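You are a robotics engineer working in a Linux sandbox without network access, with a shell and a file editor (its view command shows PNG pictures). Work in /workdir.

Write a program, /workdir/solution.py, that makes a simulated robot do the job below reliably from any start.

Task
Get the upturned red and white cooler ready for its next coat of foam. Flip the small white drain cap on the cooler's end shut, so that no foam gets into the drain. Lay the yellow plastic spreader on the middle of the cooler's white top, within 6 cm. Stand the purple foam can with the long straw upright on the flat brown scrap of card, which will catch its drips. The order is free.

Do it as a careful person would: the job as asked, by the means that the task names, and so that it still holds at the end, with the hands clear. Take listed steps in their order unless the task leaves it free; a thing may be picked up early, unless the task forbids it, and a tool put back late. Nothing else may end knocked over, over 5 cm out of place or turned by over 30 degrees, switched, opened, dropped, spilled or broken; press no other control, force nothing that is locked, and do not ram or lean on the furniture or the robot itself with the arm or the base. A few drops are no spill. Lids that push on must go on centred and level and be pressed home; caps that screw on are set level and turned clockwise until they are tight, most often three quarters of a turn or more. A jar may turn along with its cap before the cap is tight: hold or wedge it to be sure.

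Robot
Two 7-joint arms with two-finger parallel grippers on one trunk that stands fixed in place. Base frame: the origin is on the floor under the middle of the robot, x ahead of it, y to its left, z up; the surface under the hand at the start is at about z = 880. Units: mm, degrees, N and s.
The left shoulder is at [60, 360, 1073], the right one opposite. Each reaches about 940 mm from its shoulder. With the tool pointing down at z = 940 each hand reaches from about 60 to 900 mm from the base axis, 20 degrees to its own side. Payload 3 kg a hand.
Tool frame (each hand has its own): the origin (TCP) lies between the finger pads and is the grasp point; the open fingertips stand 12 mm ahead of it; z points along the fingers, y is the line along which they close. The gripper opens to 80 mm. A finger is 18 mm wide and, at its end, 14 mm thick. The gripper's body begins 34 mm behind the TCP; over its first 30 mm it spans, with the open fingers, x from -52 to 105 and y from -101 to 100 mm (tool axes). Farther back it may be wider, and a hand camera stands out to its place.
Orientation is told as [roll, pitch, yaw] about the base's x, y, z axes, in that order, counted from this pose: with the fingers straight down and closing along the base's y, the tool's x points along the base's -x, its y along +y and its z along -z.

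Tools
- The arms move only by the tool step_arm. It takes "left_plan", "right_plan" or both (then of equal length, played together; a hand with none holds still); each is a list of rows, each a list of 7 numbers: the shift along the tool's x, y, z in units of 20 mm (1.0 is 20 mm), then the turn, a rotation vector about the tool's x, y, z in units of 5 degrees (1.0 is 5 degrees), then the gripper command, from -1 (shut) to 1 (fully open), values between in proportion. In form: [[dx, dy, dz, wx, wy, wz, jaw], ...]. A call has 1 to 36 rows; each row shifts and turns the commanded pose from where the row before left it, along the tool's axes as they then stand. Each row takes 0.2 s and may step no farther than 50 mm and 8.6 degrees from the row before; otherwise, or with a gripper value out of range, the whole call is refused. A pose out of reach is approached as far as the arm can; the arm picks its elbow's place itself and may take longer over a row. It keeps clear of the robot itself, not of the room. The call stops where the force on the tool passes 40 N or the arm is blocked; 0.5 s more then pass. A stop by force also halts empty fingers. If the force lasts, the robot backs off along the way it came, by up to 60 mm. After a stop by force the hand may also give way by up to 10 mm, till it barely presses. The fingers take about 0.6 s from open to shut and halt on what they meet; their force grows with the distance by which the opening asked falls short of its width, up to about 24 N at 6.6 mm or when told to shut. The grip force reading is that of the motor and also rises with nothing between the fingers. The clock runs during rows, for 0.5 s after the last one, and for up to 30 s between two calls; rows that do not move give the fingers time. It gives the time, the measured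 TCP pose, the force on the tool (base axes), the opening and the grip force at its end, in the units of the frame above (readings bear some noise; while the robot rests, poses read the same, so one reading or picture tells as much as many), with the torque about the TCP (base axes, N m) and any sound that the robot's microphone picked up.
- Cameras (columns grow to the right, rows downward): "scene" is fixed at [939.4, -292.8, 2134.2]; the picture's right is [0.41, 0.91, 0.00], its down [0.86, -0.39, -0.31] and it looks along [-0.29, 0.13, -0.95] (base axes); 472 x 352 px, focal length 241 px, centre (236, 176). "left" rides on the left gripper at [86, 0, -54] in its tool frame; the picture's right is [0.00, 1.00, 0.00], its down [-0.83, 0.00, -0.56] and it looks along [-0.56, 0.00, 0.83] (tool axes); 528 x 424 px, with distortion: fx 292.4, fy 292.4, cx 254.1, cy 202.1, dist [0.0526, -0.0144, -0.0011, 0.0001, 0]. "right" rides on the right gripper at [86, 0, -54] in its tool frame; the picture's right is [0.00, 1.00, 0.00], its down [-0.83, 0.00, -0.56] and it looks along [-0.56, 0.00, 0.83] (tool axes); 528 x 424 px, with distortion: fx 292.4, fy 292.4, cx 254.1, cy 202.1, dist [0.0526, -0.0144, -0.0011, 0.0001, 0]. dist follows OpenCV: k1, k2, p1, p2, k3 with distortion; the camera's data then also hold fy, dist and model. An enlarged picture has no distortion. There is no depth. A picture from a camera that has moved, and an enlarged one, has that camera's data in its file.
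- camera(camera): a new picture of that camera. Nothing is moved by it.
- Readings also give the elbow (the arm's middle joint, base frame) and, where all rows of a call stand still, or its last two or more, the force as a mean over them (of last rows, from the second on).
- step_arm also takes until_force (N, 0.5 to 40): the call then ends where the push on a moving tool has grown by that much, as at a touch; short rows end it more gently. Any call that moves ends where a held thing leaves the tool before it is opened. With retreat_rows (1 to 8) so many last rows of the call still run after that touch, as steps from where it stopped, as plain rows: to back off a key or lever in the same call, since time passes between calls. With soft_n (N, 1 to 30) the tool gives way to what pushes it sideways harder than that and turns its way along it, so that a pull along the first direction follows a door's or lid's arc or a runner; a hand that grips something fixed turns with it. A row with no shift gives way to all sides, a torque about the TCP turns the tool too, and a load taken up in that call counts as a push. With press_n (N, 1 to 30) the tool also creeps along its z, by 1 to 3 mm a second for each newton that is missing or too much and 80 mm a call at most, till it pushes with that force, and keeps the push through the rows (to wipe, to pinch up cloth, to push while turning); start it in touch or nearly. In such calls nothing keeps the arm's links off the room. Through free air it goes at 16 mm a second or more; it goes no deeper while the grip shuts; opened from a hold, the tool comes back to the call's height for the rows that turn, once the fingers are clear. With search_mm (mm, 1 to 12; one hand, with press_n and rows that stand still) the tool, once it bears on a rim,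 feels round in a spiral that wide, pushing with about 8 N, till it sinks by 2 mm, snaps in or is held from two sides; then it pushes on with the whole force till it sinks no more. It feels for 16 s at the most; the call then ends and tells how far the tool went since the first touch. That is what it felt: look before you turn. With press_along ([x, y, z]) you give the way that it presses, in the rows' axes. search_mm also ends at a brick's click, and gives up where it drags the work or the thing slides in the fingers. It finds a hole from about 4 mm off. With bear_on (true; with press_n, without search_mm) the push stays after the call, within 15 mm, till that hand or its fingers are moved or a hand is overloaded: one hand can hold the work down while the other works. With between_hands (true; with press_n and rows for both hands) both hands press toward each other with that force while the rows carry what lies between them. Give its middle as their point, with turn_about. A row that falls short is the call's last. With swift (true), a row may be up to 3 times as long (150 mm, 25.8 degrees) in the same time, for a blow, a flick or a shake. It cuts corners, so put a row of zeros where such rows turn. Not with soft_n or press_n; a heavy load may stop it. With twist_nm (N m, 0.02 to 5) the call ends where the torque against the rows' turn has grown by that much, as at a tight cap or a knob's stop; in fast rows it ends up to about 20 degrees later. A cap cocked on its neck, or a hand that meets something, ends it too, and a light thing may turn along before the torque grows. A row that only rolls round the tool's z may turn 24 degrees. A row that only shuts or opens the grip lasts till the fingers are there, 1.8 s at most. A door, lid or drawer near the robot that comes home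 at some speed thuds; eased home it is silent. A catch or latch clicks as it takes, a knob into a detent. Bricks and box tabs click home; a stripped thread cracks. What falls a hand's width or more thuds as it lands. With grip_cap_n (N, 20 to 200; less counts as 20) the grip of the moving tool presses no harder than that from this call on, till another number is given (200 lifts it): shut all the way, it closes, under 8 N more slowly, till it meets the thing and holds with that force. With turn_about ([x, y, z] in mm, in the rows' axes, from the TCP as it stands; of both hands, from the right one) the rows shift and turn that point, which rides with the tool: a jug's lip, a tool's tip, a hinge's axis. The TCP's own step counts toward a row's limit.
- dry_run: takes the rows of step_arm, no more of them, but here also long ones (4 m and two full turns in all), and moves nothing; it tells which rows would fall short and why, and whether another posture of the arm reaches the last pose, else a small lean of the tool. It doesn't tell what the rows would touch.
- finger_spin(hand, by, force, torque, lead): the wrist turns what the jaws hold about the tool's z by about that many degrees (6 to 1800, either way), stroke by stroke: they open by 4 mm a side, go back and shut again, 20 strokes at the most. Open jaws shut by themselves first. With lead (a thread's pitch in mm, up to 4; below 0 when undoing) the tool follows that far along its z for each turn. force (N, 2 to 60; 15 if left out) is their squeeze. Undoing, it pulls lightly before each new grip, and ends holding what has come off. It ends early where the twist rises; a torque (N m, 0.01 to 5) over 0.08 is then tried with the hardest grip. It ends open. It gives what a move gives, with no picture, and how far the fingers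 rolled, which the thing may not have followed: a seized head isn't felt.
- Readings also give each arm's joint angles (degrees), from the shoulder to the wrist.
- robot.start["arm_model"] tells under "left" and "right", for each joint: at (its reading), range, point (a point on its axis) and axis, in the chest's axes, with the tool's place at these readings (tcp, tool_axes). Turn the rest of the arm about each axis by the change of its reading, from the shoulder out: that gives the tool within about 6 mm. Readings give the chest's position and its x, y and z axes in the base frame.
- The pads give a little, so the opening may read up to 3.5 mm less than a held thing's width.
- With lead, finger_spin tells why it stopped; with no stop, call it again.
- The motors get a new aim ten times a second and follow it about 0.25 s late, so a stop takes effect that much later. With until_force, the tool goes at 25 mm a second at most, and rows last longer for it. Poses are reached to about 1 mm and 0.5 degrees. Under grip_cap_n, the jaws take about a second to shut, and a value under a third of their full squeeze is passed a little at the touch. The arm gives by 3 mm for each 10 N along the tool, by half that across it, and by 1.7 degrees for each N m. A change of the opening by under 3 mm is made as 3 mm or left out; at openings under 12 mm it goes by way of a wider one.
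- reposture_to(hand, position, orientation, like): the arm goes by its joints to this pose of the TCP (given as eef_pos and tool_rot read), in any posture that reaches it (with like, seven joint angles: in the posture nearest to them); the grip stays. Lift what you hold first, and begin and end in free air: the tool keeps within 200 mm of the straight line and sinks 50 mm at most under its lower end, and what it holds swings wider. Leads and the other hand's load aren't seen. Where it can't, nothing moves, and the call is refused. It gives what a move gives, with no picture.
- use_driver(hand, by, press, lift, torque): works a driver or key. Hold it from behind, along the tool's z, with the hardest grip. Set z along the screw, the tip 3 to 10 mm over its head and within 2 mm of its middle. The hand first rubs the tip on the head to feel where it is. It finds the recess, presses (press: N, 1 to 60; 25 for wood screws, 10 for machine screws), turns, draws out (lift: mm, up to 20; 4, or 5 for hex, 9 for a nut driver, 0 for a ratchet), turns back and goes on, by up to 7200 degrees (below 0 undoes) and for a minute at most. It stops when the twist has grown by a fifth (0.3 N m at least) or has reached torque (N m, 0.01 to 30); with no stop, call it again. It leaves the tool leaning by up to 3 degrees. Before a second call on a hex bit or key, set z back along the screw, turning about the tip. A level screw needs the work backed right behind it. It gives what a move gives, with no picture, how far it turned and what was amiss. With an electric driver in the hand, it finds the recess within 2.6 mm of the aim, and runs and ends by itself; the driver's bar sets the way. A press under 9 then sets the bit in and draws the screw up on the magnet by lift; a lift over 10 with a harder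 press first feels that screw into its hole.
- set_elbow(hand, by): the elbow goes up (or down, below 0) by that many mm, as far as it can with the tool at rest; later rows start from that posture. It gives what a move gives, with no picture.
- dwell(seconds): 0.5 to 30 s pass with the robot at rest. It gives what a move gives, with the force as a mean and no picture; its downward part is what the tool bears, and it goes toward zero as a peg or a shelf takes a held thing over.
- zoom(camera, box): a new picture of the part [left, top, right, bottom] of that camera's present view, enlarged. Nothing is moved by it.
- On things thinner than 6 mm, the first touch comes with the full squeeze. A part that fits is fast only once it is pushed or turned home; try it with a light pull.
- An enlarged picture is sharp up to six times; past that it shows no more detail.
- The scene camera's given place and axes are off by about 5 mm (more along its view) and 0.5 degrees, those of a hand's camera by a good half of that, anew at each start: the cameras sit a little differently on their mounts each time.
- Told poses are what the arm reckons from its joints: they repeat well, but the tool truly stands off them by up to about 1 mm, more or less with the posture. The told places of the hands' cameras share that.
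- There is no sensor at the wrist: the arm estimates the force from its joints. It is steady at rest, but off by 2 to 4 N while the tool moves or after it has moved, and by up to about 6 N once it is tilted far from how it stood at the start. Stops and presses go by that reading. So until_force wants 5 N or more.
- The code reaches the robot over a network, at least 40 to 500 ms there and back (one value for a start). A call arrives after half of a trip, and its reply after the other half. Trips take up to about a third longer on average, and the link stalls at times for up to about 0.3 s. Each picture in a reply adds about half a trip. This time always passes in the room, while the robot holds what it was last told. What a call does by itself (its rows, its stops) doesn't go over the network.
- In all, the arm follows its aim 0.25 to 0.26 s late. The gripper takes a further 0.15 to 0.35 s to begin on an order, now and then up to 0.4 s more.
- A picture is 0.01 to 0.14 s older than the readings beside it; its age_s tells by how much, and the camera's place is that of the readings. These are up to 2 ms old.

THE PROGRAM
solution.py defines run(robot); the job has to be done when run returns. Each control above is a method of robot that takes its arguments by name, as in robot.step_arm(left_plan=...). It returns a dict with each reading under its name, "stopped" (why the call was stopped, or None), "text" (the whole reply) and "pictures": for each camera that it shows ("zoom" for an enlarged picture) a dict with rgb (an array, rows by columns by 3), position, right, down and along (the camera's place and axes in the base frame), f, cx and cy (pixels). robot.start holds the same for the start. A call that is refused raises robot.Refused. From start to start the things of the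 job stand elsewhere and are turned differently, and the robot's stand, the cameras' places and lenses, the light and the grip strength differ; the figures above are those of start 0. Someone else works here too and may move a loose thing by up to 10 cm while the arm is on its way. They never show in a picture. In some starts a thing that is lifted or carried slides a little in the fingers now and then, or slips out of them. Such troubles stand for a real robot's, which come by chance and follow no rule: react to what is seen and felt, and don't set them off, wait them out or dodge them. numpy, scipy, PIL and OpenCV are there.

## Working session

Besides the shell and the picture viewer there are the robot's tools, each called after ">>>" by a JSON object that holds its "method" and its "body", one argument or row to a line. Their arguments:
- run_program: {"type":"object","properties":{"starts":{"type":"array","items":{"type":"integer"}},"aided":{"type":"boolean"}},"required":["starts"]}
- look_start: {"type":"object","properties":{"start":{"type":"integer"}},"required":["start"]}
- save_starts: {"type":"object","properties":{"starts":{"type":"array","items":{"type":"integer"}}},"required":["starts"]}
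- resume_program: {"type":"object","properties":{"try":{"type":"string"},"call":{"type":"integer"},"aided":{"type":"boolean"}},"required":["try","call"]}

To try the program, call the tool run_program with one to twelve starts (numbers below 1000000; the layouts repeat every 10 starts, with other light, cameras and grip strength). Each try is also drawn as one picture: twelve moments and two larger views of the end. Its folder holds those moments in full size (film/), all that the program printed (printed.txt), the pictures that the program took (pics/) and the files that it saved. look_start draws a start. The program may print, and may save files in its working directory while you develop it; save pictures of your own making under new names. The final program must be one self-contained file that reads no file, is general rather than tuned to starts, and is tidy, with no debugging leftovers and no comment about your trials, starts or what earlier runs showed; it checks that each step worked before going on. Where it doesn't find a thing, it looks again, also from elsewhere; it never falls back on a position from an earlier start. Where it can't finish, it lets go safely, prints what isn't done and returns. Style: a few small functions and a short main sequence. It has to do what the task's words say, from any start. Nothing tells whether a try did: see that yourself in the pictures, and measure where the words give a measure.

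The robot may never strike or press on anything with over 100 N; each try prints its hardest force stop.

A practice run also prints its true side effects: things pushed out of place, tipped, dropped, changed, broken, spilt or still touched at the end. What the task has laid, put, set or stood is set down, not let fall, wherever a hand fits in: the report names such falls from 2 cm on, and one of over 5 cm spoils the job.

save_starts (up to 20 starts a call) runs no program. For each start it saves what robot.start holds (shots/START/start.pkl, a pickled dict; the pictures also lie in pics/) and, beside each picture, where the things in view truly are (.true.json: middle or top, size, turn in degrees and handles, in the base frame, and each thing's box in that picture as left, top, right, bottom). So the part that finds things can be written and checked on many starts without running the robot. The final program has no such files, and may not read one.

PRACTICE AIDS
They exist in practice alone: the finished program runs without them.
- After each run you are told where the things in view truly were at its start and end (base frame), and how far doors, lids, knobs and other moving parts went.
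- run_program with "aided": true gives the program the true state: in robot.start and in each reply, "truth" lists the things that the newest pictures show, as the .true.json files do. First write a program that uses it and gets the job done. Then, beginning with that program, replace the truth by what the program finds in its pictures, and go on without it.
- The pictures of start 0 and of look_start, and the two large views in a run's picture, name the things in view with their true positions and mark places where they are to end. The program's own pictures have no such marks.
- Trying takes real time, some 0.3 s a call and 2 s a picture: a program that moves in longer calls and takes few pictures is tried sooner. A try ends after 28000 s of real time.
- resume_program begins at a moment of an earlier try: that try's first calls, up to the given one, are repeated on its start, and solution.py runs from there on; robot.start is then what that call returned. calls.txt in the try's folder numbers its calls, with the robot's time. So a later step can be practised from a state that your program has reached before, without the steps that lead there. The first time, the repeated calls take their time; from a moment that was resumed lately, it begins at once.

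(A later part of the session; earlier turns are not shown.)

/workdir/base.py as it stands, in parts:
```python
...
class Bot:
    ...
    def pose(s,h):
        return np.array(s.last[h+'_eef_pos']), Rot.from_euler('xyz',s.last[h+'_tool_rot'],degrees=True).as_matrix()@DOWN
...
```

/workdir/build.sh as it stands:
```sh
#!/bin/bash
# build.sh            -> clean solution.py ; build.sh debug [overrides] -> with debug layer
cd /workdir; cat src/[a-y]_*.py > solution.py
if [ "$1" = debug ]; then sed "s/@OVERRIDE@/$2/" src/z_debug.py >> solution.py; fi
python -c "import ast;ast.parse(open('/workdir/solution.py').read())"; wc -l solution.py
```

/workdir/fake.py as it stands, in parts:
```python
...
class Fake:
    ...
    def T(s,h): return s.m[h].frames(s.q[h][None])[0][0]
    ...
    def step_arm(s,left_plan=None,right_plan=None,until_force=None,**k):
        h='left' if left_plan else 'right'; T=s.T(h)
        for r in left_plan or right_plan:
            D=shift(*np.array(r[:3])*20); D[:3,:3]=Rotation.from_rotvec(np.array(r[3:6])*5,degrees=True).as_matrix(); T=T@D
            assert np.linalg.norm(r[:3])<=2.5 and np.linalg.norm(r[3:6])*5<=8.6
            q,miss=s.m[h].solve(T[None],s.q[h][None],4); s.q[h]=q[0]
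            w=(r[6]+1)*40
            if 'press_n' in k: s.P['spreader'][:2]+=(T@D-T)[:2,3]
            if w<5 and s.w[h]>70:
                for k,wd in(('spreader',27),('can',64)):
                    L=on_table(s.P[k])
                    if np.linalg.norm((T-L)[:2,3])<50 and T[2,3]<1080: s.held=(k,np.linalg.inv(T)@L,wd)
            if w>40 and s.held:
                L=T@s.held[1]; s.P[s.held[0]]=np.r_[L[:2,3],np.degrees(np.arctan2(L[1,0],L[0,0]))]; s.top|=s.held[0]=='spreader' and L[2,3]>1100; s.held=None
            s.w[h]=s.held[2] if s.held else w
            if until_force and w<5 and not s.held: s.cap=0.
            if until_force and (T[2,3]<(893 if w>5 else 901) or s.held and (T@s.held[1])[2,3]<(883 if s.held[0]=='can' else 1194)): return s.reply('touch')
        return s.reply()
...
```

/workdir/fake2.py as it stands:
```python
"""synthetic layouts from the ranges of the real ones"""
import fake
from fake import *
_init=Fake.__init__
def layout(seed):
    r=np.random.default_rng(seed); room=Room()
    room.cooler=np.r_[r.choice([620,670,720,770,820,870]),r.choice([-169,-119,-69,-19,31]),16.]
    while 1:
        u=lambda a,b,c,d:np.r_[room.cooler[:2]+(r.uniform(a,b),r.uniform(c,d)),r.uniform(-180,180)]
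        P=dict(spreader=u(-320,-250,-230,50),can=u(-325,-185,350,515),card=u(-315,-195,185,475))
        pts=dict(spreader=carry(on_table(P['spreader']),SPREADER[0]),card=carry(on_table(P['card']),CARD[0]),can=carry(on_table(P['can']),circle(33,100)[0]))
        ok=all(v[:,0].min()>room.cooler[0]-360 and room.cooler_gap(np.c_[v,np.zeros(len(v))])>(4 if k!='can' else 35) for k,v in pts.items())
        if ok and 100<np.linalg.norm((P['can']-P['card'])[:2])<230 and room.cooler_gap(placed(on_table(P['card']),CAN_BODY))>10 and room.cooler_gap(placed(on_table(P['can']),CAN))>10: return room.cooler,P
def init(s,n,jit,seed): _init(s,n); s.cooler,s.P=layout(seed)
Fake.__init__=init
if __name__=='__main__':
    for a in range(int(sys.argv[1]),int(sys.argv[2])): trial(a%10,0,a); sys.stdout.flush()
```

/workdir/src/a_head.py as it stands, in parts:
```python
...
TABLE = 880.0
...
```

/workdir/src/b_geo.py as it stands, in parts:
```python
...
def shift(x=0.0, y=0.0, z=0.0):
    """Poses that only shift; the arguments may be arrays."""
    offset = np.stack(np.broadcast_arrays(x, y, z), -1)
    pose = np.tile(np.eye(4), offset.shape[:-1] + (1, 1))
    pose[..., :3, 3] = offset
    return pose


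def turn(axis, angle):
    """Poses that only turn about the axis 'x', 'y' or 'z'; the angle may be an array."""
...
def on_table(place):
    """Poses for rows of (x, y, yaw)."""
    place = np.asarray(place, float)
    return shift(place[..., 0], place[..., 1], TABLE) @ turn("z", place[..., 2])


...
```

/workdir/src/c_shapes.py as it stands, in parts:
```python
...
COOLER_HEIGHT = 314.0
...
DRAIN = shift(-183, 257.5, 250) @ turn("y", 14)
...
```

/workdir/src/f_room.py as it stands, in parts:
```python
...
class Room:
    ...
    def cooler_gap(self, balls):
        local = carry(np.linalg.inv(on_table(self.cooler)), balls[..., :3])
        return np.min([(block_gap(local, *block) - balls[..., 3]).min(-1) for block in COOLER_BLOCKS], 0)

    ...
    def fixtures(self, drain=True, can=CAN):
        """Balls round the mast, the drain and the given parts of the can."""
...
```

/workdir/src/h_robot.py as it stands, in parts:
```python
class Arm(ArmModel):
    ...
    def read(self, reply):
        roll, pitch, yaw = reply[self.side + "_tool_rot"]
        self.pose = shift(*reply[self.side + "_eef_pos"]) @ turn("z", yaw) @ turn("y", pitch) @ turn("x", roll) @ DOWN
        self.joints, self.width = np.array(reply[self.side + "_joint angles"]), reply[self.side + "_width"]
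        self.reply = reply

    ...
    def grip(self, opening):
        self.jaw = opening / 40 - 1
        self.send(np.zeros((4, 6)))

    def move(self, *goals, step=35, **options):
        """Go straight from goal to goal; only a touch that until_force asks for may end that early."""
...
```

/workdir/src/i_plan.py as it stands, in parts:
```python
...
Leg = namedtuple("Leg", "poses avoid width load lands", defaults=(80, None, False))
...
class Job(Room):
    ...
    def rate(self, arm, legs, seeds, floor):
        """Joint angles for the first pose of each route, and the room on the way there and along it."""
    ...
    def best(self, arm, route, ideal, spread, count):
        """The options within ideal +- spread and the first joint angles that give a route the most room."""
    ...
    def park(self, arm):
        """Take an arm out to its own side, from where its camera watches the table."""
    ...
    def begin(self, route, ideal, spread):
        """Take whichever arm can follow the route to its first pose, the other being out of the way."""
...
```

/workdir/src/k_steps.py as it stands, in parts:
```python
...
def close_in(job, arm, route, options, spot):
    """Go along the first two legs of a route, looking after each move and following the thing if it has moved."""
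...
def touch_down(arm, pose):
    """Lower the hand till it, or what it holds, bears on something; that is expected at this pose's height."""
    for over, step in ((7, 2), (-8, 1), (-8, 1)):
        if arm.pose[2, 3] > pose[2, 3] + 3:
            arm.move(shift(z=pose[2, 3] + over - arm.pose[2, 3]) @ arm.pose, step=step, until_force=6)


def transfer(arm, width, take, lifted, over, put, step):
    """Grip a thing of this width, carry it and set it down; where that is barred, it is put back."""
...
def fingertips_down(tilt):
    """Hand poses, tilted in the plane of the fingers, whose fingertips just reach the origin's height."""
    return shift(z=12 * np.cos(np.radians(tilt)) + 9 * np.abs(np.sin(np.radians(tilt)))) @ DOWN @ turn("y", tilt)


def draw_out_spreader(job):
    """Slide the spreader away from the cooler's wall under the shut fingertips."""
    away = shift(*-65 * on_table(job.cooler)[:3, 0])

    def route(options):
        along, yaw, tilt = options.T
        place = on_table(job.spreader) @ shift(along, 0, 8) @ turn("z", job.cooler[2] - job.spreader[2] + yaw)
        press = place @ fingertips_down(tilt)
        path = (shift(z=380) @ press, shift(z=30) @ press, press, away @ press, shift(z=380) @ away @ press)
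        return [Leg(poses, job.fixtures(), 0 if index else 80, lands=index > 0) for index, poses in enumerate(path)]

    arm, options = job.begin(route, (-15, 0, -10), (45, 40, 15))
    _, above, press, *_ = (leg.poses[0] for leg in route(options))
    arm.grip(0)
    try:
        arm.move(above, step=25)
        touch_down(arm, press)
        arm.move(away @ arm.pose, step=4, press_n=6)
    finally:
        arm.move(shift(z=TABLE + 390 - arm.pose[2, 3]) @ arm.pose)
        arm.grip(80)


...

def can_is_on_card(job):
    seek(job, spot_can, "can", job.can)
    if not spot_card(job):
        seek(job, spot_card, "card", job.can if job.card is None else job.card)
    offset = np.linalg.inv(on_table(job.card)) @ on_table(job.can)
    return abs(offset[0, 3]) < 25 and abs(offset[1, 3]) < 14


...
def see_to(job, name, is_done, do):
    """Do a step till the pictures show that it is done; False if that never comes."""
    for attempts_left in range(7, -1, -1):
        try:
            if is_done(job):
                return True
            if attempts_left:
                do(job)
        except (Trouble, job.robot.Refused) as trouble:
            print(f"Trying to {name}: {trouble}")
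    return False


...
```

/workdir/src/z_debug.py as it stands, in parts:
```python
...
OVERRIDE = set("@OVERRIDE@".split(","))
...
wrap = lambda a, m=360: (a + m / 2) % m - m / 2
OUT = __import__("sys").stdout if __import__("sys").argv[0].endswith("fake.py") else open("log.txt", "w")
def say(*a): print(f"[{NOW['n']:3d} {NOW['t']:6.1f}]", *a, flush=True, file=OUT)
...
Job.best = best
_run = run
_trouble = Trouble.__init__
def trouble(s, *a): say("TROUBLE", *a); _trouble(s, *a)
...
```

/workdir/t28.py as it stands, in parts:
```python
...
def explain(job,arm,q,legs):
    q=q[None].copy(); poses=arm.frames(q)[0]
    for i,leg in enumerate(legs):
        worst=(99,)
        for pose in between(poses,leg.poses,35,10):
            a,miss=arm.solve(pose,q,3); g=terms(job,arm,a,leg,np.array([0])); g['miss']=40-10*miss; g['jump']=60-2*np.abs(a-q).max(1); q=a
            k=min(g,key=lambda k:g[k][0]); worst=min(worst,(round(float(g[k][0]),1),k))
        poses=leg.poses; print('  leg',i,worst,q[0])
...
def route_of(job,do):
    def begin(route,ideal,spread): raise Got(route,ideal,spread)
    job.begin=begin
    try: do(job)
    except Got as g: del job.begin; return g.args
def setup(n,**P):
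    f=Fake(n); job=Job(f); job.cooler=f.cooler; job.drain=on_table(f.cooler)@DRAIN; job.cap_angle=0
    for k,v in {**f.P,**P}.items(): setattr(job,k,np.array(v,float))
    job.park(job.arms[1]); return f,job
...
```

```bash
cd /workdir; cat f1.txt f2.txt | grep -E "=====|Not done|Nothing|All done" | cut -c1-200 | sed 's/array//g'
```

```text
===== 0 0 [870. -19.  16.] {'spreader': ([ 607.1, -248.2,  128.7]), 'can': ([ 549.7,  451.4, -116.8]), 'card': ([658.6, 323. , -72.1])}
All done.
===== 1 1 [720. -69.  16.] {'spreader': ([ 452.7, -148.3,  -61.3]), 'can': ([505.4, 331. , -16.7]), 'card': ([ 421.1,  232.9, -106.8])}
All done.
===== 2 2 [ 870. -119.   16.] {'spreader': ([ 582. , -271.4,  -29.1]), 'can': ([ 582.4,  352.1, -158.8]), 'card': ([ 589.7,  159.7, -114.7])}
All done.
===== 3 3 [ 820. -169.   16.] {'spreader': ([ 525.8, -233.9,   61. ]), 'can': ([588.7, 267.3,  19.7]), 'card': ([ 528.8,  159.6, -134.9])}
All done.
===== 4 4 [820.  31.  16.] {'spreader': ([ 547.3,  -65.7, -101.9]), 'can': ([ 592. ,  508.2, -111.3]), 'card': ([ 560.2,  320.9, -118.5])}
All done.
===== 5 5 [820.  31.  16.] {'spreader': ([ 545.7, -133.3,  -23.4]), 'can': ([631.4, 529.1, 123.9]), 'card': ([552.1, 359. ,  63.6])}
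All done.
===== 6 6 [720. -69.  16.] {'spreader': ([ 424. , -195.7,  -45.2]), 'can': ([533.2, 385.4,  62.8]), 'card': ([ 444.6,  313.2, -135.7])}
All done.
===== 7 7 [870. -19.  16.] {'spreader': ([612.8, -31.8, -98.9]), 'can': ([ 587. ,  475.1, -178.1]), 'card': ([653.5, 397.2, -11.5])}
Not done: lay the spreader on the cooler
===== 8 8 [ 820. -119.   16.] {'spreader': ([ 558.3, -218.3,  153.6]), 'can': ([521.3, 233.2,   5.4]), 'card': ([590.6, 353. ,  49.6])}
All done.
===== 9 9 [720.  31.  16.] {'spreader': ([ 451.9, -120.7,  101.7]), 'can': ([533.3, 543.7, 137.8]), 'card': ([514.5, 421.4,  19.6])}
All done.
===== 0 10 [820.  31.  16.] {'spreader': ([540.2, -94.5,  48.2]), 'can': ([511.1, 419.5,  96.2]), 'card': ([623.5, 450.3, 123.5])}
All done.
===== 1 11 [ 620. -169.   16.] {'spreader': ([ 341.2, -312.6,  -65.7]), 'can': ([ 307.5,  209.5, -171.1]), 'card': ([ 405.7,  151.2, -134.2])}
All done.
===== 2 12 [ 770. -119.   16.] {'spreader': ([ 493.2, -226.8,  -75.2]), 'can': ([ 573.6,  366.1, -143.1]), 'card': ([503.5, 287.4, 136.5])}
All done.
===== 3 13 [870.  31.  16.] {'spreader': ([ 595.8, -154. ,   21.4]), 'can': ([606.5, 381.3, -29.2]), 'card': ([ 603. ,  495.4, -160.4])}
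All done.
===== 4 14 [620.  31.  16.] {'spreader': ([ 354.6,   78.2, -100.5]), 'can': ([ 295.9,  484.1, -111.6]), 'card': ([409.1, 436.5, -10.5])}
All done.
===== 5 15 [870. -19.  16.] {'spreader': ([590.9, -15.7,  62.2]), 'can': ([666.2, 413.4, -78.4]), 'card': ([ 621.9,  309.7, -104.5])}
All done.
===== 6 16 [770. -69.  16.] {'spreader': ([ 503.6, -289.6,  -50.5]), 'can': ([511.9, 404.5, -13.3]), 'card': ([483.6, 268.6, 112.5])}
All done.
===== 7 17 [820.  31.  16.] {'spreader': ([ 535.3, -192.8,  -97.9]), 'can': ([ 506.7,  422.1, -177.6]), 'card': ([540.2, 324.4,  52.9])}
All done.
===== 8 18 [ 870. -119.   16.] {'spreader': ([ 600.2, -270.4, -150.2]), 'can': ([680.8, 324. ,  52. ]), 'card': ([ 624.2,  203.9, -135.9])}
Not done: lay the spreader on the cooler
===== 9 19 [770. -69.  16.] {'spreader': ([ 515. , -176.8,  -32.5]), 'can': ([530.9, 398.7,  43.2]), 'card': ([507. , 244.2,  52.6])}
All done.
===== 0 20 [ 870. -119.   16.] {'spreader': ([ 555.8, -137.6,  -87. ]), 'can': ([ 576.8,  391.7, -121.5]), 'card': ([648.8, 222.7, -72.4])}
All done.
===== 1 21 [670. -19.  16.] {'spreader': ([ 379.2, -240.8,  -40.6]), 'can': ([399.2, 447.7, 179.6]), 'card': ([373.7, 342.7, 121.4])}
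All done.
===== 2 22 [ 820. -119.   16.] {'spreader': ([ 513.9, -319.9,   92. ]), 'can': ([596.2, 394.6, -89.5]), 'card': ([552.3, 174.8,  26.5])}
All done.
===== 3 23 [620. -19.  16.] {'spreader': ([ 344.9, -213. , -139.1]), 'can': ([ 386.5,  471.8, -107.4]), 'card': ([331.2, 373.8, -10.5])}
All done.
===== 4 24 [ 720. -119.   16.] {'spreader': ([ 406.3, -135.1,  -67.8]), 'can': ([480.9, 297.4, -21.7]), 'card': ([456.5, 151.5,  41.2])}
All done.
===== 5 25 [ 770. -169.   16.] {'spreader': ([ 471. , -181. ,  -77.5]), 'can': ([455. , 334.9, -79.1]), 'card': ([521.5, 142.9, 147. ])}
All done.
===== 6 26 [870. -69.  16.] {'spreader': ([ 566.4, -280.1,   76.6]), 'can': ([658.8, 371.5,  48.4]), 'card': ([ 575.3,  276.8, -116.7])}
All done.
===== 7 27 [620. -19.  16.] {'spreader': ([ 326.5, -237.5,  -38.9]), 'can': ([313. , 490.2,  14.1]), 'card': ([371.1, 316.4,  80. ])}
All done.
===== 8 28 [770.  31.  16.] {'spreader': ([ 457.9, -130.2,  -60. ]), 'can': ([512.7, 506.8, -69.6]), 'card': ([559.2, 348.4,  77.3])}
All done.
===== 9 29 [ 870. -169.   16.] {'spreader': ([ 579.2, -386.9,  105.4]), 'can': ([567.5, 289.6, -94.9]), 'card': ([668.4, 269.3,  16. ])}
All done.
===== 0 30 [ 620. -119.   16.] {'spreader': ([ 366.8, -275.9,  159. ]), 'can': ([406.9, 378.9, -39.2]), 'card': ([ 354.8,  194.5, -117.4])}
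All done.
===== 1 31 [770.  31.  16.] {'spreader': ([509.6, -66.3, -85.8]), 'can': ([476.7, 500.7,  59.8]), 'card': ([493.1, 306.1,   7.6])}
All done.
===== 2 32 [ 870. -169.   16.] {'spreader': ([ 600.4, -260.3,  137.3]), 'can': ([547.9, 294.3,  53.8]), 'card': ([583.5,  88.4,  24.3])}
All done.
===== 3 33 [870. -69.  16.] {'spreader': ([ 597. , -100.8, -148.6]), 'can': ([ 555.7,  330.4, -132.3]), 'card': ([ 644.6,  253.1, -114.5])}
All done.
===== 4 34 [ 620. -169.   16.] {'spreader': ([ 340.8, -393.8,   55.8]), 'can': ([350.6, 279.6,  -9.6]), 'card': ([339.8, 129.4,  13.4])}
All done.
===== 5 35 [ 620. -119.   16.] {'spreader': ([ 347.6, -272.9,    2.1]), 'can': ([418.8, 378. , 104.2]), 'card': ([ 344.7,  190.1, -175.3])}
All done.
===== 6 36 [ 720. -169.   16.] {'spreader': ([ 423. , -284.6,   56.6]), 'can': ([525.8, 216.8, -79.3]), 'card': ([428.8, 156.4, -83.1])}
All done.
===== 7 37 [620. -19.  16.] {'spreader': ([ 359. , -218.1,  -48.9]), 'can': ([ 406.2,  394.3, -170.4]), 'card': ([336.3, 262.6,  23.8])}
All done.
===== 8 38 [670. -69.  16.] {'spreader': ([ 359.5, -278.4,   84.8]), 'can': ([438.8, 346.8,   8.9]), 'card': ([ 402.5,  233.9, -101.5])}
All done.
===== 9 39 [870. -69.  16.] {'spreader': ([584.3, -33.9,  95.2]), 'can': ([ 554. ,  290.9, -130.1]), 'card': ([ 614.5,  397.3, -165.5])}
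All done.
===== 0 40 [770. -19.  16.] {'spreader': ([ 493.4, -173.6,  -29.3]), 'can': ([516.8, 381.1, -59.7]), 'card': ([484.1, 242.6, -98.2])}
All done.
===== 1 41 [770.  31.  16.] {'spreader': ([ 503.8, -163.7,  117.7]), 'can': ([563.9, 438.7,   4.1]), 'card': ([527.3, 314.3,  43.9])}
All done.
===== 2 42 [620. -19.  16.] {'spreader': ([344.2, -36.7, -52.4]), 'can': ([430.9, 478.4, 100.2]), 'card': ([ 328.4,  301.3, -164.2])}
All done.
===== 3 43 [770. -19.  16.] {'spreader': ([ 471.1, -235.1,   64.9]), 'can': ([451.7, 386.4,  12.6]), 'card': ([571.7, 413.2,  -4.8])}
All done.
===== 4 44 [ 820. -169.   16.] {'spreader': ([ 549.3, -160.6,  -82.5]), 'can': ([523.9, 233.9, -27.5]), 'card': ([592.4, 142.9,  69.6])}
All done.
===== 5 45 [870. -69.  16.] {'spreader': ([587. , -85.2, 112.2]), 'can': ([616.4, 409.6, 106.6]), 'card': ([626.4, 234.5,  61.7])}
All done.
===== 6 46 [770.  31.  16.] {'spreader': ([ 506. , -101. ,  -59.4]), 'can': ([552.3, 531. , -44.2]), 'card': ([516.2, 354.7, -36.1])}
All done.
===== 7 47 [620. -19.  16.] {'spreader': ([342.2, -77. ,  39.8]), 'can': ([372.3, 424. , 127.6]), 'card': ([354.5, 313.4, 129.7])}
All done.
===== 8 48 [ 620. -119.   16.] {'spreader': ([ 344.1, -348.9, -118.4]), 'can': ([421. , 347.4,   1.8]), 'card': ([ 322.8,  196.1, -179.5])}
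All done.
===== 9 49 [ 620. -119.   16.] {'spreader': ([336.9, -90.6, -30.5]), 'can': ([315.9, 376.9, -75.8]), 'card': ([ 390.6,  289. , -135.4])}
All done.
===== 0 50 [820. -19.  16.] {'spreader': ([558.4, -95.6, 170.4]), 'can': ([ 528.2,  437.7, -156.6]), 'card': ([571.7, 282.7, -84.3])}
All done.
===== 1 51 [720.  31.  16.] {'spreader': ([456.3, -61.6, -28.9]), 'can': ([453.8, 500.3, 170.9]), 'card': ([481.4, 339.5,  42.8])}
All done.
===== 2 52 [870. -19.  16.] {'spreader': ([ 612.7, -116.3, -137.8]), 'can': ([ 556. ,  493.2, -156.8]), 'card': ([613.7, 284.6,  95.4])}
All done.
===== 3 53 [ 820. -169.   16.] {'spreader': ([ 556.4, -294.3, -150.8]), 'can': ([497.8, 294.6, 140.4]), 'card': ([601.5, 162. , 140.1])}
All done.
===== 4 54 [ 670. -119.   16.] {'spreader': ([ 396.4, -158.1,  117.5]), 'can': ([360.6, 235.1, -75.7]), 'card': ([429.4, 341.9, 163.3])}
All done.
===== 5 55 [870.  31.  16.] {'spreader': ([ 604.2,  -31.9, -157.7]), 'can': ([647.7, 522.8,  86.5]), 'card': ([575.4, 358.8, 172.1])}
All done.
===== 6 56 [720. -19.  16.] {'spreader': ([ 427.4, -192.9,  -70.4]), 'can': ([410.7, 458.1,  93.8]), 'card': ([433.6, 338.3,  91.8])}
All done.
===== 7 57 [620. -19.  16.] {'spreader': ([318. , -79.9, -85.2]), 'can': ([322.5, 444.1, -26.9]), 'card': ([325. , 298.4,  84.7])}
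All done.
===== 8 58 [ 770. -119.   16.] {'spreader': ([ 497.1, -169.6,    7. ]), 'can': ([ 484.6,  330.1, -161.5]), 'card': ([483.4, 220.9,  25.7])}
All done.
===== 9 59 [820. -69.  16.] {'spreader': ([ 561.1, -257.9,  105. ]), 'can': ([511.6, 361.2, -16.9]), 'card': ([ 527.8,  207.2, -101.5])}
All done.
```

```bash
cd /workdir; awk '/===== 7 7 /,/Not done/' f1.txt | grep -E "=====|plan (lay|draw)|TROUBLE" | cut -c1-170 | head -24;  awk '/===== 8 18 /,/Not done/' f1.txt | grep -E "=====|plan (lay|draw)|TROUBLE" | cut -c1-170 | head -20; echo; cat f1.txt f2.txt | grep -E "plan draw" | cut -c1-150 | grep -v NONE | head -20; cat f1.txt f2.txt | grep -E "plan (stand|shut|lay).* left \[" | cut -c1-150; cat t28.py
```

```text
===== 7 7 [870. -19.  16.] {'spreader': array([612.8, -31.8, -98.9]), 'can': array([ 587. ,  475.1, -178.1]), 'card': array([653.5, 397.2, -11.5])}
===== 8 18 [ 870. -119.   16.] {'spreader': array([ 600.2, -270.4, -150.2]), 'can': array([680.8, 324. ,  52. ]), 'card': array([ 624.2,  203.9, -135.9])}

from fake import *
def terms(self,arm,joints,leg,rows):
    balls, other = arm.balls(joints, leg.width), self.other(arm)
    balls[:, -6:, 2] += 30 * leg.lands
    robot = np.r_[other.balls(other.joints[None], 80)[0], other.column]
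    heights = balls[..., 2] - balls[..., 3] - TABLE
    g=dict(cooler=self.cooler_gap(balls) - 5, avoid=ball_gap(balls, leg.avoid) - 5, clutter=self.clutter_gap(balls[:, 4:]),
                arm_h=heights[:, 4:12].min(1) - 65, hand_h=heights[:, 12:].min(1) - 8, slack=2 * (arm.slack(joints) - 3),
                robot=ball_gap(balls, robot) - 25, column=ball_gap(balls[:, 10:], arm.column) - 10, self=ball_gap(balls[:, 10:], balls[:, :3]) - 10)
    if leg.load is not None:
        load = placed(arm.frames(joints)[0], leg.load[rows])
        g.update(lc=self.cooler_gap(load), la=ball_gap(load, np.r_[leg.avoid, robot]), lb=ball_gap(load, balls[:, :12]))
    return g
def explain(job,arm,q,legs):
    q=q[None].copy(); poses=arm.frames(q)[0]
    for i,leg in enumerate(legs):
        worst=(99,)
        for pose in between(poses,leg.poses,35,10):
            a,miss=arm.solve(pose,q,3); g=terms(job,arm,a,leg,np.array([0])); g['miss']=40-10*miss; g['jump']=60-2*np.abs(a-q).max(1); q=a
            k=min(g,key=lambda k:g[k][0]); worst=min(worst,(round(float(g[k][0]),1),k))
        poses=leg.poses; print('  leg',i,worst,q[0])
class Got(Exception): pass
def route_of(job,do):
    def begin(route,ideal,spread): raise Got(route,ideal,spread)
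    job.begin=begin
    try: do(job)
    except Got as g: del job.begin; return g.args
def setup(n,**P):
    f=Fake(n); job=Job(f); job.cooler=f.cooler; job.drain=on_table(f.cooler)@DRAIN; job.cap_angle=0
    for k,v in {**f.P,**P}.items(): setattr(job,k,np.array(v,float))
    job.park(job.arms[1]); return f,job
if __name__=='__main__':
    f,job=setup(0,spreader=(523,-327.3,119.4),cooler=(822.5,-120.4,16.2))
    route,_,_=route_of(job,lay_spreader); arm=job.arms[0]
    legs=route(np.array([[-5,5,21.4,-0.3,-162.2,25.3]])); q=np.array([-48.4,-35.1,43.7,116.,6.3,77.9,-126.2])
    explain(job,arm,q,legs)
    r=np.random.default_rng(0)
    for k in range(3):
        q2=arm.solve(legs[0].poses,q[None]+r.normal(0,6,7),10)[0][0]; print(q2-q); explain(job,arm,q2,legs)
```

```bash
cd /workdir; head -c 1500 f1.txt; tail -5 src/z_debug.py; ls -la log.txt; sed -n 8p src/z_debug.py; grep -n "Trying" f1.txt f2.txt | sort | uniq -c | head -30
```

```text
sol:985: UserWarning: Gimbal lock detected. Setting third angle to zero since it is not possible to uniquely determine all angles.
===== 0 0 [870. -19.  16.] {'spreader': array([ 607.1, -248.2,  128.7]), 'can': array([ 549.7,  451.4, -116.8]), 'card': array([658.6, 323. , -72.1])}
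All done.
===== 1 1 [720. -69.  16.] {'spreader': array([ 452.7, -148.3,  -61.3]), 'can': array([505.4, 331. , -16.7]), 'card': array([ 421.1,  232.9, -106.8])}
All done.
===== 2 2 [ 870. -119.   16.] {'spreader': array([ 582. , -271.4,  -29.1]), 'can': array([ 582.4,  352.1, -158.8]), 'card': array([ 589.7,  159.7, -114.7])}
All done.
===== 3 3 [ 820. -169.   16.] {'spreader': array([ 525.8, -233.9,   61. ]), 'can': array([588.7, 267.3,  19.7]), 'card': array([ 528.8,  159.6, -134.9])}
All done.
===== 4 4 [820.  31.  16.] {'spreader': array([ 547.3,  -65.7, -101.9]), 'can': array([ 592. ,  508.2, -111.3]), 'card': array([ 560.2,  320.9, -118.5])}
All done.
===== 5 5 [820.  31.  16.] {'spreader': array([ 545.7, -133.3,  -23.4]), 'can': array([631.4, 529.1, 123.9]), 'card': array([552.1, 359. ,  63.6])}
All done.
===== 6 6 [720. -69.  16.] {'spreader': array([ 424. , -195.7,  -45.2]), 'can': array([533.2, 385.4,  62.8]), 'card': array([ 444.6,  313.2, -135.7])}
All done.
===== 7 7 [870. -19.  16.] {'spreader': array([612.8, -31.8, -98.9]), 'can': array([ 587. ,  475.1, -178.1]), 'card': array([653.5, 397.2, -11.5])}
Trying to lay the spreader on the cooler: neither arm has room for it
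Trying to lay t    try: _run(Spy(robot))
    except Exception: traceback.print_exc(file=__import__("sys").stdout)
    finally:
        say("real", round(time.time() - T0))
        if LOG: pickle.dump(LOG, open("log.pkl", "wb"))
-rw-r--r-- 1 agent agent 171845 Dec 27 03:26 log.txt
NOW = {"t": 0, "n": 0}
      1 f1.txt:17:Trying to lay the spreader on the cooler: neither arm has room for it
      1 f1.txt:18:Trying to lay the spreader on the cooler: neither arm has room for it
      1 f1.txt:19:Trying to lay the spreader on the cooler: neither arm has room for it
      1 f1.txt:20:Trying to lay the spreader on the cooler: neither arm has room for it
      1 f1.txt:21:Trying to lay the spreader on the cooler: neither arm has room for it
      1 f1.txt:22:Trying to lay the spreader on the cooler: neither arm has room for it
      1 f1.txt:23:Trying to lay the spreader on the cooler: neither arm has room for it
      1 f1.txt:24:Trying to lay the spreader on the cooler: neither arm has room for it
      1 f1.txt:25:Trying to lay the spreader on the cooler: neither arm has room for it
      1 f1.txt:26:Trying to lay the spreader on the cooler: neither arm has room for it
      1 f1.txt:27:Trying to lay the spreader on the cooler: neither arm has room for it
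      1 f1.txt:28:Trying to lay the spreader on the cooler: neither arm has room for it
      1 f1.txt:29:Trying to lay the spreader on the cooler: neither arm has room for it
      1 f1.txt:52:Trying to lay the spreader on the cooler: neither arm has room for it
      1 f1.txt:53:Trying to lay the spreader on the cooler: neither arm has room for it
      1 f1.txt:54:Trying to lay the spreader on the cooler: neither arm has room for it
      1 f1.txt:55:Trying to lay the spreader on the cooler: neither arm has room for it
      1 f1.txt:56:Trying to lay the spreader on the cooler: neither arm has room for it
      1 f1.txt:57:Trying to lay the spreader on the cooler: neither arm has room for it
      1 f1.txt:58:Trying to lay the spreader on the cooler: neither arm has room for it
      1 f1.txt:59:Trying to lay the spreader on the cooler: neither arm has room for it
      1 f1.txt:60:Trying to lay the spreader on the cooler: neither arm has room for it
      1 f1.txt:61:Trying to lay the spreader on the cooler: neither arm has room for it
      1 f1.txt:62:Trying to lay the spreader on the cooler: neither arm has room for it
      1 f1.txt:63:Trying to lay the spreader on the cooler: neither arm has room for it
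      1 f1.txt:64:Trying to lay the spreader on the cooler: neither arm has room for it
      1 f1.txt:65:Trying to lay the spreader on the cooler: neither arm has room for it
      1 f2.txt:10:Trying to lay the spreader on the cooler: neither arm has room for it
      1 f2.txt:23:Trying to lay the spreader on the cooler: neither arm has room for it
      1 f2.txt:24:Trying to lay the spreader on the cooler: neither arm has room for it
```

```bash
cd /workdir; sed -i 's/endswith("fake.py")/startswith(("fake", "t"))/' src/z_debug.py; export OMP_NUM_THREADS=1; sed -i 's/for attempts_left in range(7, -1, -1)/for attempts_left in range(7, -1, -1)/' src/k_steps.py; (timeout 100 python fake2.py 7 8 > f1.txt 2>&1 & timeout 100 python fake2.py 18 19 > f2.txt 2>&1; wait); for f in f1.txt f2.txt; do grep -E "=====|plan (lay|draw)|TROUBLE|find_spr" $f | cut -c1-170 | head -24; done
```

```text
===== 7 7 [870. -19.  16.] {'spreader': array([612.8, -31.8, -98.9]), 'can': array([ 587. ,  475.1, -178.1]), 'card': array([653.5, 397.2, -11.5])}
[ 31    0.0] plan lay_spreader right NONE room None 0.7s
[ 31    0.0] plan lay_spreader right NONE room None 1.9s
[ 33    0.0] plan lay_spreader left NONE room None 0.9s
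[ 33    0.0] plan lay_spreader left NONE room None 2.0s
[ 33    0.0] plan lay_spreader right NONE room None 5.4s
[ 33    0.0] TROUBLE neither arm has room for it
[ 33    0.0] plan draw_out_spreader right [[ 17.4  18.5 -11.6]] [28.7  7.3  0.5 81.4  1.  79.7 -5.4] room [30.] 4.1s
[ 46    0.0] plan lay_spreader right NONE room None 2.2s
[ 46    0.0] plan lay_spreader right NONE room None 4.6s
[ 48    0.0] plan lay_spreader left NONE room None 1.8s
[ 48    0.0] plan lay_spreader left NONE room None 3.8s
[ 48    0.0] plan lay_spreader right NONE room None 8.6s
[ 48    0.0] TROUBLE neither arm has room for it
[ 52    0.0] plan lay_spreader right NONE room None 1.7s
[ 52    0.0] plan lay_spreader right NONE room None 6.2s
[ 52    0.0] plan lay_spreader left NONE room None 2.0s
[ 52    0.0] plan lay_spreader left NONE room None 4.1s
[ 52    0.0] plan lay_spreader right NONE room None 8.8s
[ 52    0.0] TROUBLE neither arm has room for it
[ 56    0.0] plan lay_spreader right NONE room None 3.7s
[ 56    0.0] plan lay_spreader right NONE room None 5.3s
[ 56    0.0] plan lay_spreader left NONE room None 2.2s
[ 56    0.0] plan lay_spreader left NONE room None 4.0s
===== 8 18 [ 870. -119.   16.] {'spreader': array([ 600.2, -270.4, -150.2]), 'can': array([680.8, 324. ,  52. ]), 'card': array([ 624.2,  203.9, -135.9])}
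[ 30    0.0] plan lay_spreader right NONE room None 1.0s
[ 30    0.0] plan lay_spreader right NONE room None 4.9s
[ 32    0.0] plan lay_spreader left NONE room None 0.2s
[ 32    0.0] plan lay_spreader left NONE room None 0.6s
[ 32    0.0] plan lay_spreader right NONE room None 9.6s
[ 32    0.0] TROUBLE neither arm has room for it
[ 36    0.0] plan lay_spreader right NONE room None 1.0s
[ 36    0.0] plan lay_spreader right NONE room None 5.2s
[ 36    0.0] plan lay_spreader left NONE room None 0.3s
[ 36    0.0] plan lay_spreader left NONE room None 0.6s
[ 36    0.0] plan lay_spreader right NONE room None 7.6s
[ 36    0.0] TROUBLE neither arm has room for it
[ 40    0.0] plan lay_spreader right NONE room None 1.2s
[ 40    0.0] plan lay_spreader right NONE room None 5.6s
[ 40    0.0] plan lay_spreader left NONE room None 0.2s
[ 40    0.0] plan lay_spreader left NONE room None 0.8s
[ 40    0.0] plan lay_spreader right NONE room None 8.7s
[ 40    0.0] TROUBLE neither arm has room for it
[ 44    0.0] plan lay_spreader right NONE room None 0.9s
[ 44    0.0] plan lay_spreader right NONE room None 4.4s
[ 44    0.0] plan lay_spreader left NONE room None 0.3s
[ 44    0.0] plan lay_spreader left NONE room None 0.8s
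[ 44    0.0] plan lay_spreader right NONE room None 8.2s
```

```bash
cd /workdir; cat > t31.py <<'E'
from t28 import *
import fake2
def go(seed,**P):
    c,Q=fake2.layout(seed); Fake.__init__=fake2._init
    f,job=setup(0,cooler=c,**{**Q,**P}); job.drain=on_table(c)@DRAIN; job.arms[1].parked=False; job.park(job.arms[1])
    route,ideal,spread=route_of(job,lay_spreader); arm=job.arms[0]
    for idl,spr in (((-5,0,8,0,0,12),(6,14,35,1,180,16)),((-5,0,8,0,0,30),(6,14,35,1,180,12)),((-5,0,15,0,0,12),(6,14,40,1,180,16)),((-15,0,8,0,0,12),(15,14,35,1,180,16))):
        p=job.best(arm,route,idl,spr,1500)
        if p: explain(job,arm,p[1],route(p[0]))
go(int(sys.argv[1]),**eval(sys.argv[2]))
E
export OMP_NUM_THREADS=1; (python t31.py 7 "dict(spreader=(550,-50,-99))" > f1.txt 2>&1 & python t31.py 18 "{}" > f2.txt 2>&1; wait); grep -v -E "repo|park" f1.txt f2.txt | cut -c1-160
```

```text
f1.txt:[  0    0.0] plan lay_spreader right NONE room None 4.2s
f1.txt:[  0    0.0] plan lay_spreader right NONE room None 4.7s
f1.txt:[  0    0.0] plan lay_spreader right NONE room None 4.3s
f1.txt:[  0    0.0] plan lay_spreader right NONE room None 3.0s
f2.txt:[  0    0.0] plan lay_spreader right NONE room None 4.2s
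f2.txt:[  0    0.0] plan lay_spreader right NONE room None 4.1s
f2.txt:[  0    0.0] plan lay_spreader right NONE room None 4.4s
f2.txt:[  0    0.0] plan lay_spreader right NONE room None 3.2s
```

```bash
cd /workdir; cat > t31.py <<'E'
from t28 import *
import fake2
def least_bad(job,arm,route,ideal,spread,count=2500,rounds=6):
    ideal, spread = np.array(ideal, float), np.array(spread, float); R=job.random
    offs = R.uniform(-1, 1, (count, len(ideal)))
    seeds = R.uniform(arm.low, arm.high, (count, 7)) * (0.5, 0.4, 0.5, 0.8, 0.7, 0.8, 0.7); floor=-90
    for k in range(rounds):
        joints, room = job.rate(arm, route(ideal + spread * offs), seeds, floor)
        order=np.argsort(-room)[:16]; floor=room[order[-1]]-1
        plan, picks = (ideal + spread * offs[order[:1]], joints[order[0]]), np.resize(order, 160); r=room[order[0]]
        print('   round',k,room[order][[0,3,15]],(room>-40).sum())
        jitter = R.normal(size=(160, 7 + len(ideal))) * (np.arange(160) >= len(order))[:, None]
        offs, seeds = np.clip(offs[picks] + 0.15 * jitter[:, 7:], -1, 1), joints[picks] + 10 * jitter[:, :7]
    print(plan,r); explain(job,arm,plan[1],route(plan[0]))
def go(seed,**P):
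    c,Q=fake2.layout(seed); Fake.__init__=fake2._init
    f,job=setup(0,cooler=c,**{**Q,**P}); job.drain=on_table(c)@DRAIN; job.arms[1].parked=False; job.park(job.arms[1])
    route,ideal,spread=route_of(job,lay_spreader); arm=job.arms[0]
    for idl,spr in (((-5,0,8,0,0,12),(6,14,35,1,180,16)),((-5,0,8,0,0,30),(6,14,45,1,180,12))):
        least_bad(job,arm,route,idl,spr)
if __name__=='__main__': go(int(sys.argv[1]),**eval(sys.argv[2]))
E
export OMP_NUM_THREADS=1; (python t31.py 7 "dict(spreader=(550,-50,-99))" > f1.txt 2>&1 & python t31.py 18 "{}" > f2.txt 2>&1; wait); grep -v -E "repo|park" f1.txt f2.txt | cut -c1-160
```

```text
f1.txt:   round 0 [-24.7 -42.1 -90.4] 3
f1.txt:   round 1 [-20.4 -28.3 -52. ] 10
f1.txt:   round 2 [-14.3 -20.4 -28.1] 33
f1.txt:   round 3 [-14.3 -19.3 -25.2] 51
f1.txt:   round 4 [-14.3 -16.3 -21.5] 70
f1.txt:   round 5 [-12.6 -15.9 -18.1] 84
f1.txt:(array([[-2.1, -9.6, 37. ,  0.4, 28. , 16.7]]), array([ 23.5,  36.1,  42.3,  42.9, -50.1, 137.7, -43.3])) -12.612858624502337
f1.txt:  leg 0 (13.7, 'slack') [ 23.5  36.1  42.3  42.9 -50.1 137.7 -43.3]
f1.txt:  leg 1 (-12.6, 'cooler') [ 20.7  48.3  43.4  64.4 -45.2 112.8 -22.4]
f1.txt:  leg 2 (-4.2, 'avoid') [  4.8  40.3  45.3  94.2 -44.7  94.4 -17.9]
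f1.txt:  leg 3 (5.3, 'hand_h') [  5.4  42.9  44.1  94.6 -46.1  92.1 -16.4]
f1.txt:  leg 4 (16.3, 'avoid') [ 15.8  33.   47.2  54.9 -45.9 131.9 -37.8]
f1.txt:  leg 5 (-17.8, 'slack') [   7.1   59.9   62.6   27.1  -55.4   68.2 -175.9]
f1.txt:  leg 6 (8.0, 'slack') [  -0.4   58.7   65.2   40.   -57.3   63.  -171.2]
f1.txt:  leg 7 (23.0, 'slack') [ -13.3   47.7   71.6   55.8  -53.3   64.5 -167.2]
f1.txt:   round 0 [ -7.6 -15.  -47.4] 13
f1.txt:   round 1 [ -5.2 -12.7 -21.6] 40
f1.txt:   round 2 [ -5.2  -9.3 -13.5] 82
f1.txt:   round 3 [-4.2 -5.6 -9.3] 114
f1.txt:   round 4 [-4.2 -5.1 -7.7] 129
f1.txt:   round 5 [-3.8 -4.5 -6.2] 125
f1.txt:(array([[ -4.4, -14. ,  32.9,   0.3,  26.6,  40.5]]), array([ 48.8,  26.9, -10. ,  51.5, -20.9, 125.4, -50.8])) -3.7795639666176157
f1.txt:  leg 0 (31.1, 'slack') [ 48.8  26.9 -10.   51.5 -20.9 125.4 -50.8]
f1.txt:  leg 1 (-3.8, 'cooler') [ 50.2  35.3  -6.9  74.3 -15.4  97.2 -35.6]
f1.txt:  leg 2 (4.8, 'cooler') [ 47.5  28.6  -8.3 100.  -17.7  77.8 -33.9]
f1.txt:  leg 3 (9.6, 'hand_h') [ 47.2  31.2  -8.2 100.6 -17.6  74.7 -33. ]
f1.txt:  leg 4 (28.2, 'avoid') [ 48.9  23.2  -9.5  61.7 -20.1 119.4 -47.8]
f1.txt:  leg 5 (10.9, 'slack') [  18.9   43.4   10.2   41.5   -6.5   62.6 -181. ]
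f1.txt:  leg 6 (12.6, 'cooler') [  17.8   39.8   10.5   52.2   -6.3   55.5 -180.6]
f1.txt:  leg 7 (37.8, 'cooler') [  16.    28.5   11.3   59.5   -4.9   59.6 -181. ]
f2.txt:   round 0 [-19.7 -59.6 -87.1] 2
f2.txt:   round 1 [-11.6 -29.3 -58. ] 11
f2.txt:   round 2 [ -6.3 -11.4 -28.9] 45
f2.txt:   round 3 [ -5.9 -10.5 -21. ] 71
f2.txt:   round 4 [ -5.9  -9.8 -13. ] 91
f2.txt:   round 5 [ -5.9  -6.9 -11.4] 112
f2.txt:(array([[  -0.9,  -13.2,   43. ,   -0.4, -124.5,   16.4]]), array([  80.9,  -49.5,  -55.5,  125.7,  -47.5,   46. , -167.4])) -5.889883761585338
f2.txt:  leg 0 (40.0, 'miss') [  80.9  -49.5  -55.5  125.7  -47.5   46.  -167.4]
f2.txt:  leg 1 (-0.3, 'clutter') [  65.7  -39.1  -80.1  156.5  -84.8    5.8 -148.9]
f2.txt:  leg 2 (-3.8, 'clutter') [ 105.5  -48.6 -107.9  134.8 -116.4   13.8 -119.8]
f2.txt:  leg 3 (-5.9, 'clutter') [ 107.5  -53.8 -110.7  133.6 -123.5   16.4 -116.9]
f2.txt:  leg 4 (-1.5, 'clutter') [  80.5  -49.9  -57.9  129.2  -50.2   42.5 -165.9]
f2.txt:  leg 5 (-5.2, 'slack') [ 160.9  -60.  -100.9   48.3  -41.    63.5 -208.6]
f2.txt:  leg 6 (-2.9, 'slack') [ 156.9  -60.9 -100.7   55.8  -41.6   58.8 -207.4]
f2.txt:  leg 7 (-2.4, 'slack') [ 146.1  -55.1  -94.4   62.6  -38.1   62.9 -207.2]
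f2.txt:   round 0 [-11.8 -14.5 -32.6] 19
f2.txt:   round 1 [ -7.5 -10.1 -14.2] 88
f2.txt:   round 2 [ -3.2  -7.5 -10.7] 110
f2.txt:   round 3 [-1.1 -3.2 -7.9] 120
f2.txt:   round 4 [ 1.9 -1.3 -4. ] 123
f2.txt:   round 5 [-0.7 -1.9 -3.4] 126
f2.txt:(array([[  -1.4,   -9.5,  -25.4,    0.3, -151.7,   41.1]]), array([-24.2, -18.6,  27.2, 113.9,  22.3,  61. , -33.5])) -0.7289237817592493
f2.txt:  leg 0 (40.0, 'miss') [-24.2 -18.6  27.2 113.9  22.3  61.  -33.5]
f2.txt:  leg 1 (39.9, 'miss') [-18.  -17.   26.4 148.8  37.8  27.1 -52. ]
f2.txt:  leg 2 (29.3, 'hand_h') [-16.9   8.8  29.6 142.   29.2   7.  -46.6]
f2.txt:  leg 3 (-0.7, 'hand_h') [-16.9  13.9  30.  141.7  29.6   2.3 -48.3]
f2.txt:  leg 4 (34.2, 'hand_h') [-20.2 -18.3  24.5 118.5  21.7  56.4 -33.7]
f2.txt:  leg 5 (9.6, 'slack') [  2.9  43.8  30.6  40.8 -18.4  73.7  -5.8]
f2.txt:  leg 6 (2.3, 'cooler') [ -0.7  40.2  31.6  52.4 -17.7  66.3  -4.9]
f2.txt:  leg 7 (26.4, 'slack') [ -2.1  34.6  32.9  49.2 -15.7  74.9  -5.8]
```

```bash
cd /workdir; python - <<'E'
p='src/k_steps.py'; s=open(p).read()
a=s.index('def draw_out_spreader'); b=s.index('def can_is_on_card')
new='''def draw_out_spreader(job, distance):
    """Slide the spreader away from the cooler's wall under the shut fingertips."""
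    away = shift(*-distance * on_table(job.cooler)[:3, 0])

    def route(options):
        along, yaw, tilt = options.T
        place = on_table(job.spreader) @ shift(along, 0, 8) @ turn("z", job.cooler[2] - job.spreader[2] + yaw)
        press = place @ fingertips_down(tilt)
        path = (shift(z=380) @ press, shift(z=30) @ press, press, away @ press, shift(z=380) @ away @ press)
        return [Leg(poses, job.fixtures(), 0 if index else 80, lands=index > 0) for index, poses in enumerate(path)]

    arm, options = job.begin(route, (-15, 0, -10), (45, 40, 15))
    _, above, press, *_ = (leg.poses[0] for leg in route(options))
    arm.grip(0)
    try:
        arm.move(above, step=25)
        touch_down(arm, press)
        arm.move(away @ arm.pose, step=4, press_n=6)
    finally:
        arm.move(shift(z=TABLE + 390 - arm.pose[2, 3]) @ arm.pose)
        arm.grip(80)


def lay_spreader(job, halfway=False):
    """Take the spreader by the neck of its handle from above, and lay it on the middle of the cooler.

    Where no grip on the table reaches that far, it is laid on the near side of the top, to be taken anew.
    """
    def route(options):
        along, across, tilt, flip, yaw, short = options.T
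        hold = shift(along) @ turn("z", 180 * (flip > 0)) @ fingertips_down(tilt)
        take = shift(z=job.spreader_height) @ on_table(job.spreader) @ shift(y=across) @ hold
        in_view = take @ turn("y", -tilt.clip(0)) @ shift(z=-150) @ turn("y", tilt.clip(0))
        put = shift(job.cooler[0] - short, job.cooler[1], TABLE + COOLER_HEIGHT) @ turn("z", yaw) @ hold
        rise = COOLER_HEIGHT + 35 - job.spreader_height
        path = [(shift(z=max(rise + 30, 160)) @ take, 80), (in_view, 80), (shift(z=30) @ take, 80), (take, 80),
                (shift(z=rise) @ take, 30), (shift(z=30) @ put, 30), (put, 30), (put @ shift(z=-90), 80)]
        return [Leg(poses, job.fixtures(), width, lands=index > 0) for index, (poses, width) in enumerate(path)]

    try:
        arm, options = job.begin(route, (-5, 0, 8, 0, 0, 85 if halfway else 12), (6, 14, 35, 1, 180, 16))
    except Trouble:
        if halfway or job.spreader_height:
            raise
        gap = job.cooler_gap(np.array([(*job.spreader[:2], TABLE, 0)]))
        return draw_out_spreader(job, 120 - gap) if gap < 105 else lay_spreader(job, halfway=True)
    try:
        take, lifted, over, put, _ = close_in(job, arm, route, options, spot_spreader)
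        touch_down(arm, take)
        transfer(arm, 27, take, lifted, over, put, step=25)
    finally:
        if arm.pose[2, 3] < TABLE + COOLER_HEIGHT:
            arm.move(shift(z=TABLE + 390 - arm.pose[2, 3]) @ arm.pose)
        else:
            arm.move(arm.pose @ shift(z=-90))


'''
open(p,'w').write(s[:a]+new+s[b:])
E
export OMP_NUM_THREADS=1; (timeout 400 python fake2.py 7 8 > f1.txt 2>&1 & timeout 400 python fake2.py 18 19 > f2.txt 2>&1; wait); for f in f1.txt f2.txt; do grep -E "=====|plan (lay|draw)|TROUBLE|done" $f | cut -c1-170 | head -30; done
```

```text
===== 7 7 [870. -19.  16.] {'spreader': array([612.8, -31.8, -98.9]), 'can': array([ 587. ,  475.1, -178.1]), 'card': array([653.5, 397.2, -11.5])}
[ 31    0.0] plan lay_spreader right NONE room None 0.7s
[ 31    0.0] plan lay_spreader right NONE room None 1.8s
[ 33    0.0] plan lay_spreader left NONE room None 0.9s
[ 33    0.0] plan lay_spreader left NONE room None 1.8s
[ 33    0.0] plan lay_spreader right NONE room None 4.2s
[ 33    0.0] TROUBLE neither arm has room for it
[ 33    0.0] plan draw_out_spreader right [[ 17.6  17.4 -11.7]] [-1.5  8.5 34.2 81.6 -4.5 79.6 -1.2] room [30.] 4.4s
[ 46    0.0] plan lay_spreader right NONE room None 1.2s
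[ 46    0.0] plan lay_spreader right NONE room None 3.0s
[ 48    0.0] plan lay_spreader left NONE room None 1.9s
[ 48    0.0] plan lay_spreader left NONE room None 3.8s
[ 48    0.0] plan lay_spreader right NONE room None 7.6s
[ 48    0.0] TROUBLE neither arm has room for it
[ 48    0.0] plan lay_spreader right [[ -7.8 -14.   23.9   0.1  37.5  87.3]] [ 23.3  26.6  27.4  52.4 -28.4 122.  -42.1] room [18.6] 3.9s
[ 65    0.0] plan lay_spreader right NONE room None 0.2s
[ 65    0.0] plan lay_spreader right [[-6.7  1.7 42.6  0.2 36.5 14.2]] [  -4.8   38.5   58.2   49.   -32.8   62.8 -180.6] room [2.2] 1.7s
[ 73    0.0] TROUBLE it isn't in the fingers
[ 77    0.0] plan lay_spreader right [[-3.  -5.8 43.   0.  31.5 20.4]] [  -6.1   43.7   67.8   45.7  -43.    65.6 -179.2] room [1.8] 1.5s
[ 85    0.0] TROUBLE it isn't in the fingers
[ 89    0.0] plan lay_spreader right [[-8.7  2.3 41.4  0.7 15.5 11. ]] [  -3.8   39.1   58.3   47.2  -33.5   65.1 -180.8] room [3.5] 1.7s
[ 97    0.0] TROUBLE it isn't in the fingers
[101    0.0] plan lay_spreader right [[-5.5 -5.1 42.2  0.3  1.8 23.1]] [  -3.4   39.7   57.5   46.   -33.1   64.5 -181.6] room [2.7] 1.8s
[109    0.0] TROUBLE it isn't in the fingers
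[113    0.0] plan lay_spreader right NONE room None 0.3s
[113    0.0] plan lay_spreader right [[-7.5  9.2 40.9  0.5 23.1  9.7]] [  -1.7   38.6   55.5   46.1  -31.9   65.8 -180.9] room [3.2] 2.0s
[121    0.0] TROUBLE it isn't in the fingers
[160    0.0] plan lay_spreader right NONE room None 0.3s
[160    0.0] plan lay_spreader right [[-11.   -3.1  40.5   0.2  32.8  16.8]] [  25.    30.4   -1.7   46.5   10.8   63.7 -195. ] room [4.5] 2.3s
[171    0.0] TROUBLE it isn't in the fingers
===== 8 18 [ 870. -119.   16.] {'spreader': array([ 600.2, -270.4, -150.2]), 'can': array([680.8, 324. ,  52. ]), 'card': array([ 624.2,  203.9, -135.9])}
[ 30    0.0] plan lay_spreader right NONE room None 1.1s
[ 30    0.0] plan lay_spreader right [[ -3.4  -2.7  33.3  -0.8 180.   21.4]] [  68.   -32.1  -49.3  119.7  -21.6   50.  -184.4] room [2.7] 5.0s
All done.
```

```bash
cd /workdir; python - <<'E'
s=open('fake.py').read()
s=s.replace("L=on_table(s.P[k])\n","L=shift(z=314*(k=='spreader' and s.top))@on_table(s.P[k])\n").replace("and T[2,3]<1080:","and T[2,3]<L[2,3]+200:")
s=s.replace("(T[2,3]<(893 if w>5 else 901) or","(T[2,3]<(893 if w>5 else 901)+314*(s.top and not s.held) or")
open('fake.py','w').write(s)
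s=open('src/z_debug.py').read()
s=s.replace("_run = run\n",'''if "halfway" in OVERRIDE:
    SPREADER_STEP = SPREADER_STEP[:2] + (lambda job: lay_spreader(job, halfway=not job.spreader_height),)
_run = run
''')
open('src/z_debug.py','w').write(s)
E
export OMP_NUM_THREADS=1; timeout 400 python fake2.py 7 8 2>&1 | grep -E "=====|plan (lay|draw)|TROUBLE|done" | cut -c1-170 | tail -5; ./build.sh debug halfway
```

```text
[ 48    0.0] TROUBLE neither arm has room for it
[ 48    0.0] plan lay_spreader right [[ -7.8 -14.   23.9   0.1  37.5  87.3]] [ 23.3  26.6  27.4  52.4 -28.4 122.  -42.1] room [18.6] 4.5s
[ 65    0.0] plan lay_spreader right NONE room None 0.3s
[ 65    0.0] plan lay_spreader right [[-6.7  1.7 42.6  0.2 36.5 14.2]] [  -4.8   38.5   58.2   49.   -32.8   62.8 -180.6] room [2.2] 2.2s
All done.
1047 solution.py
```

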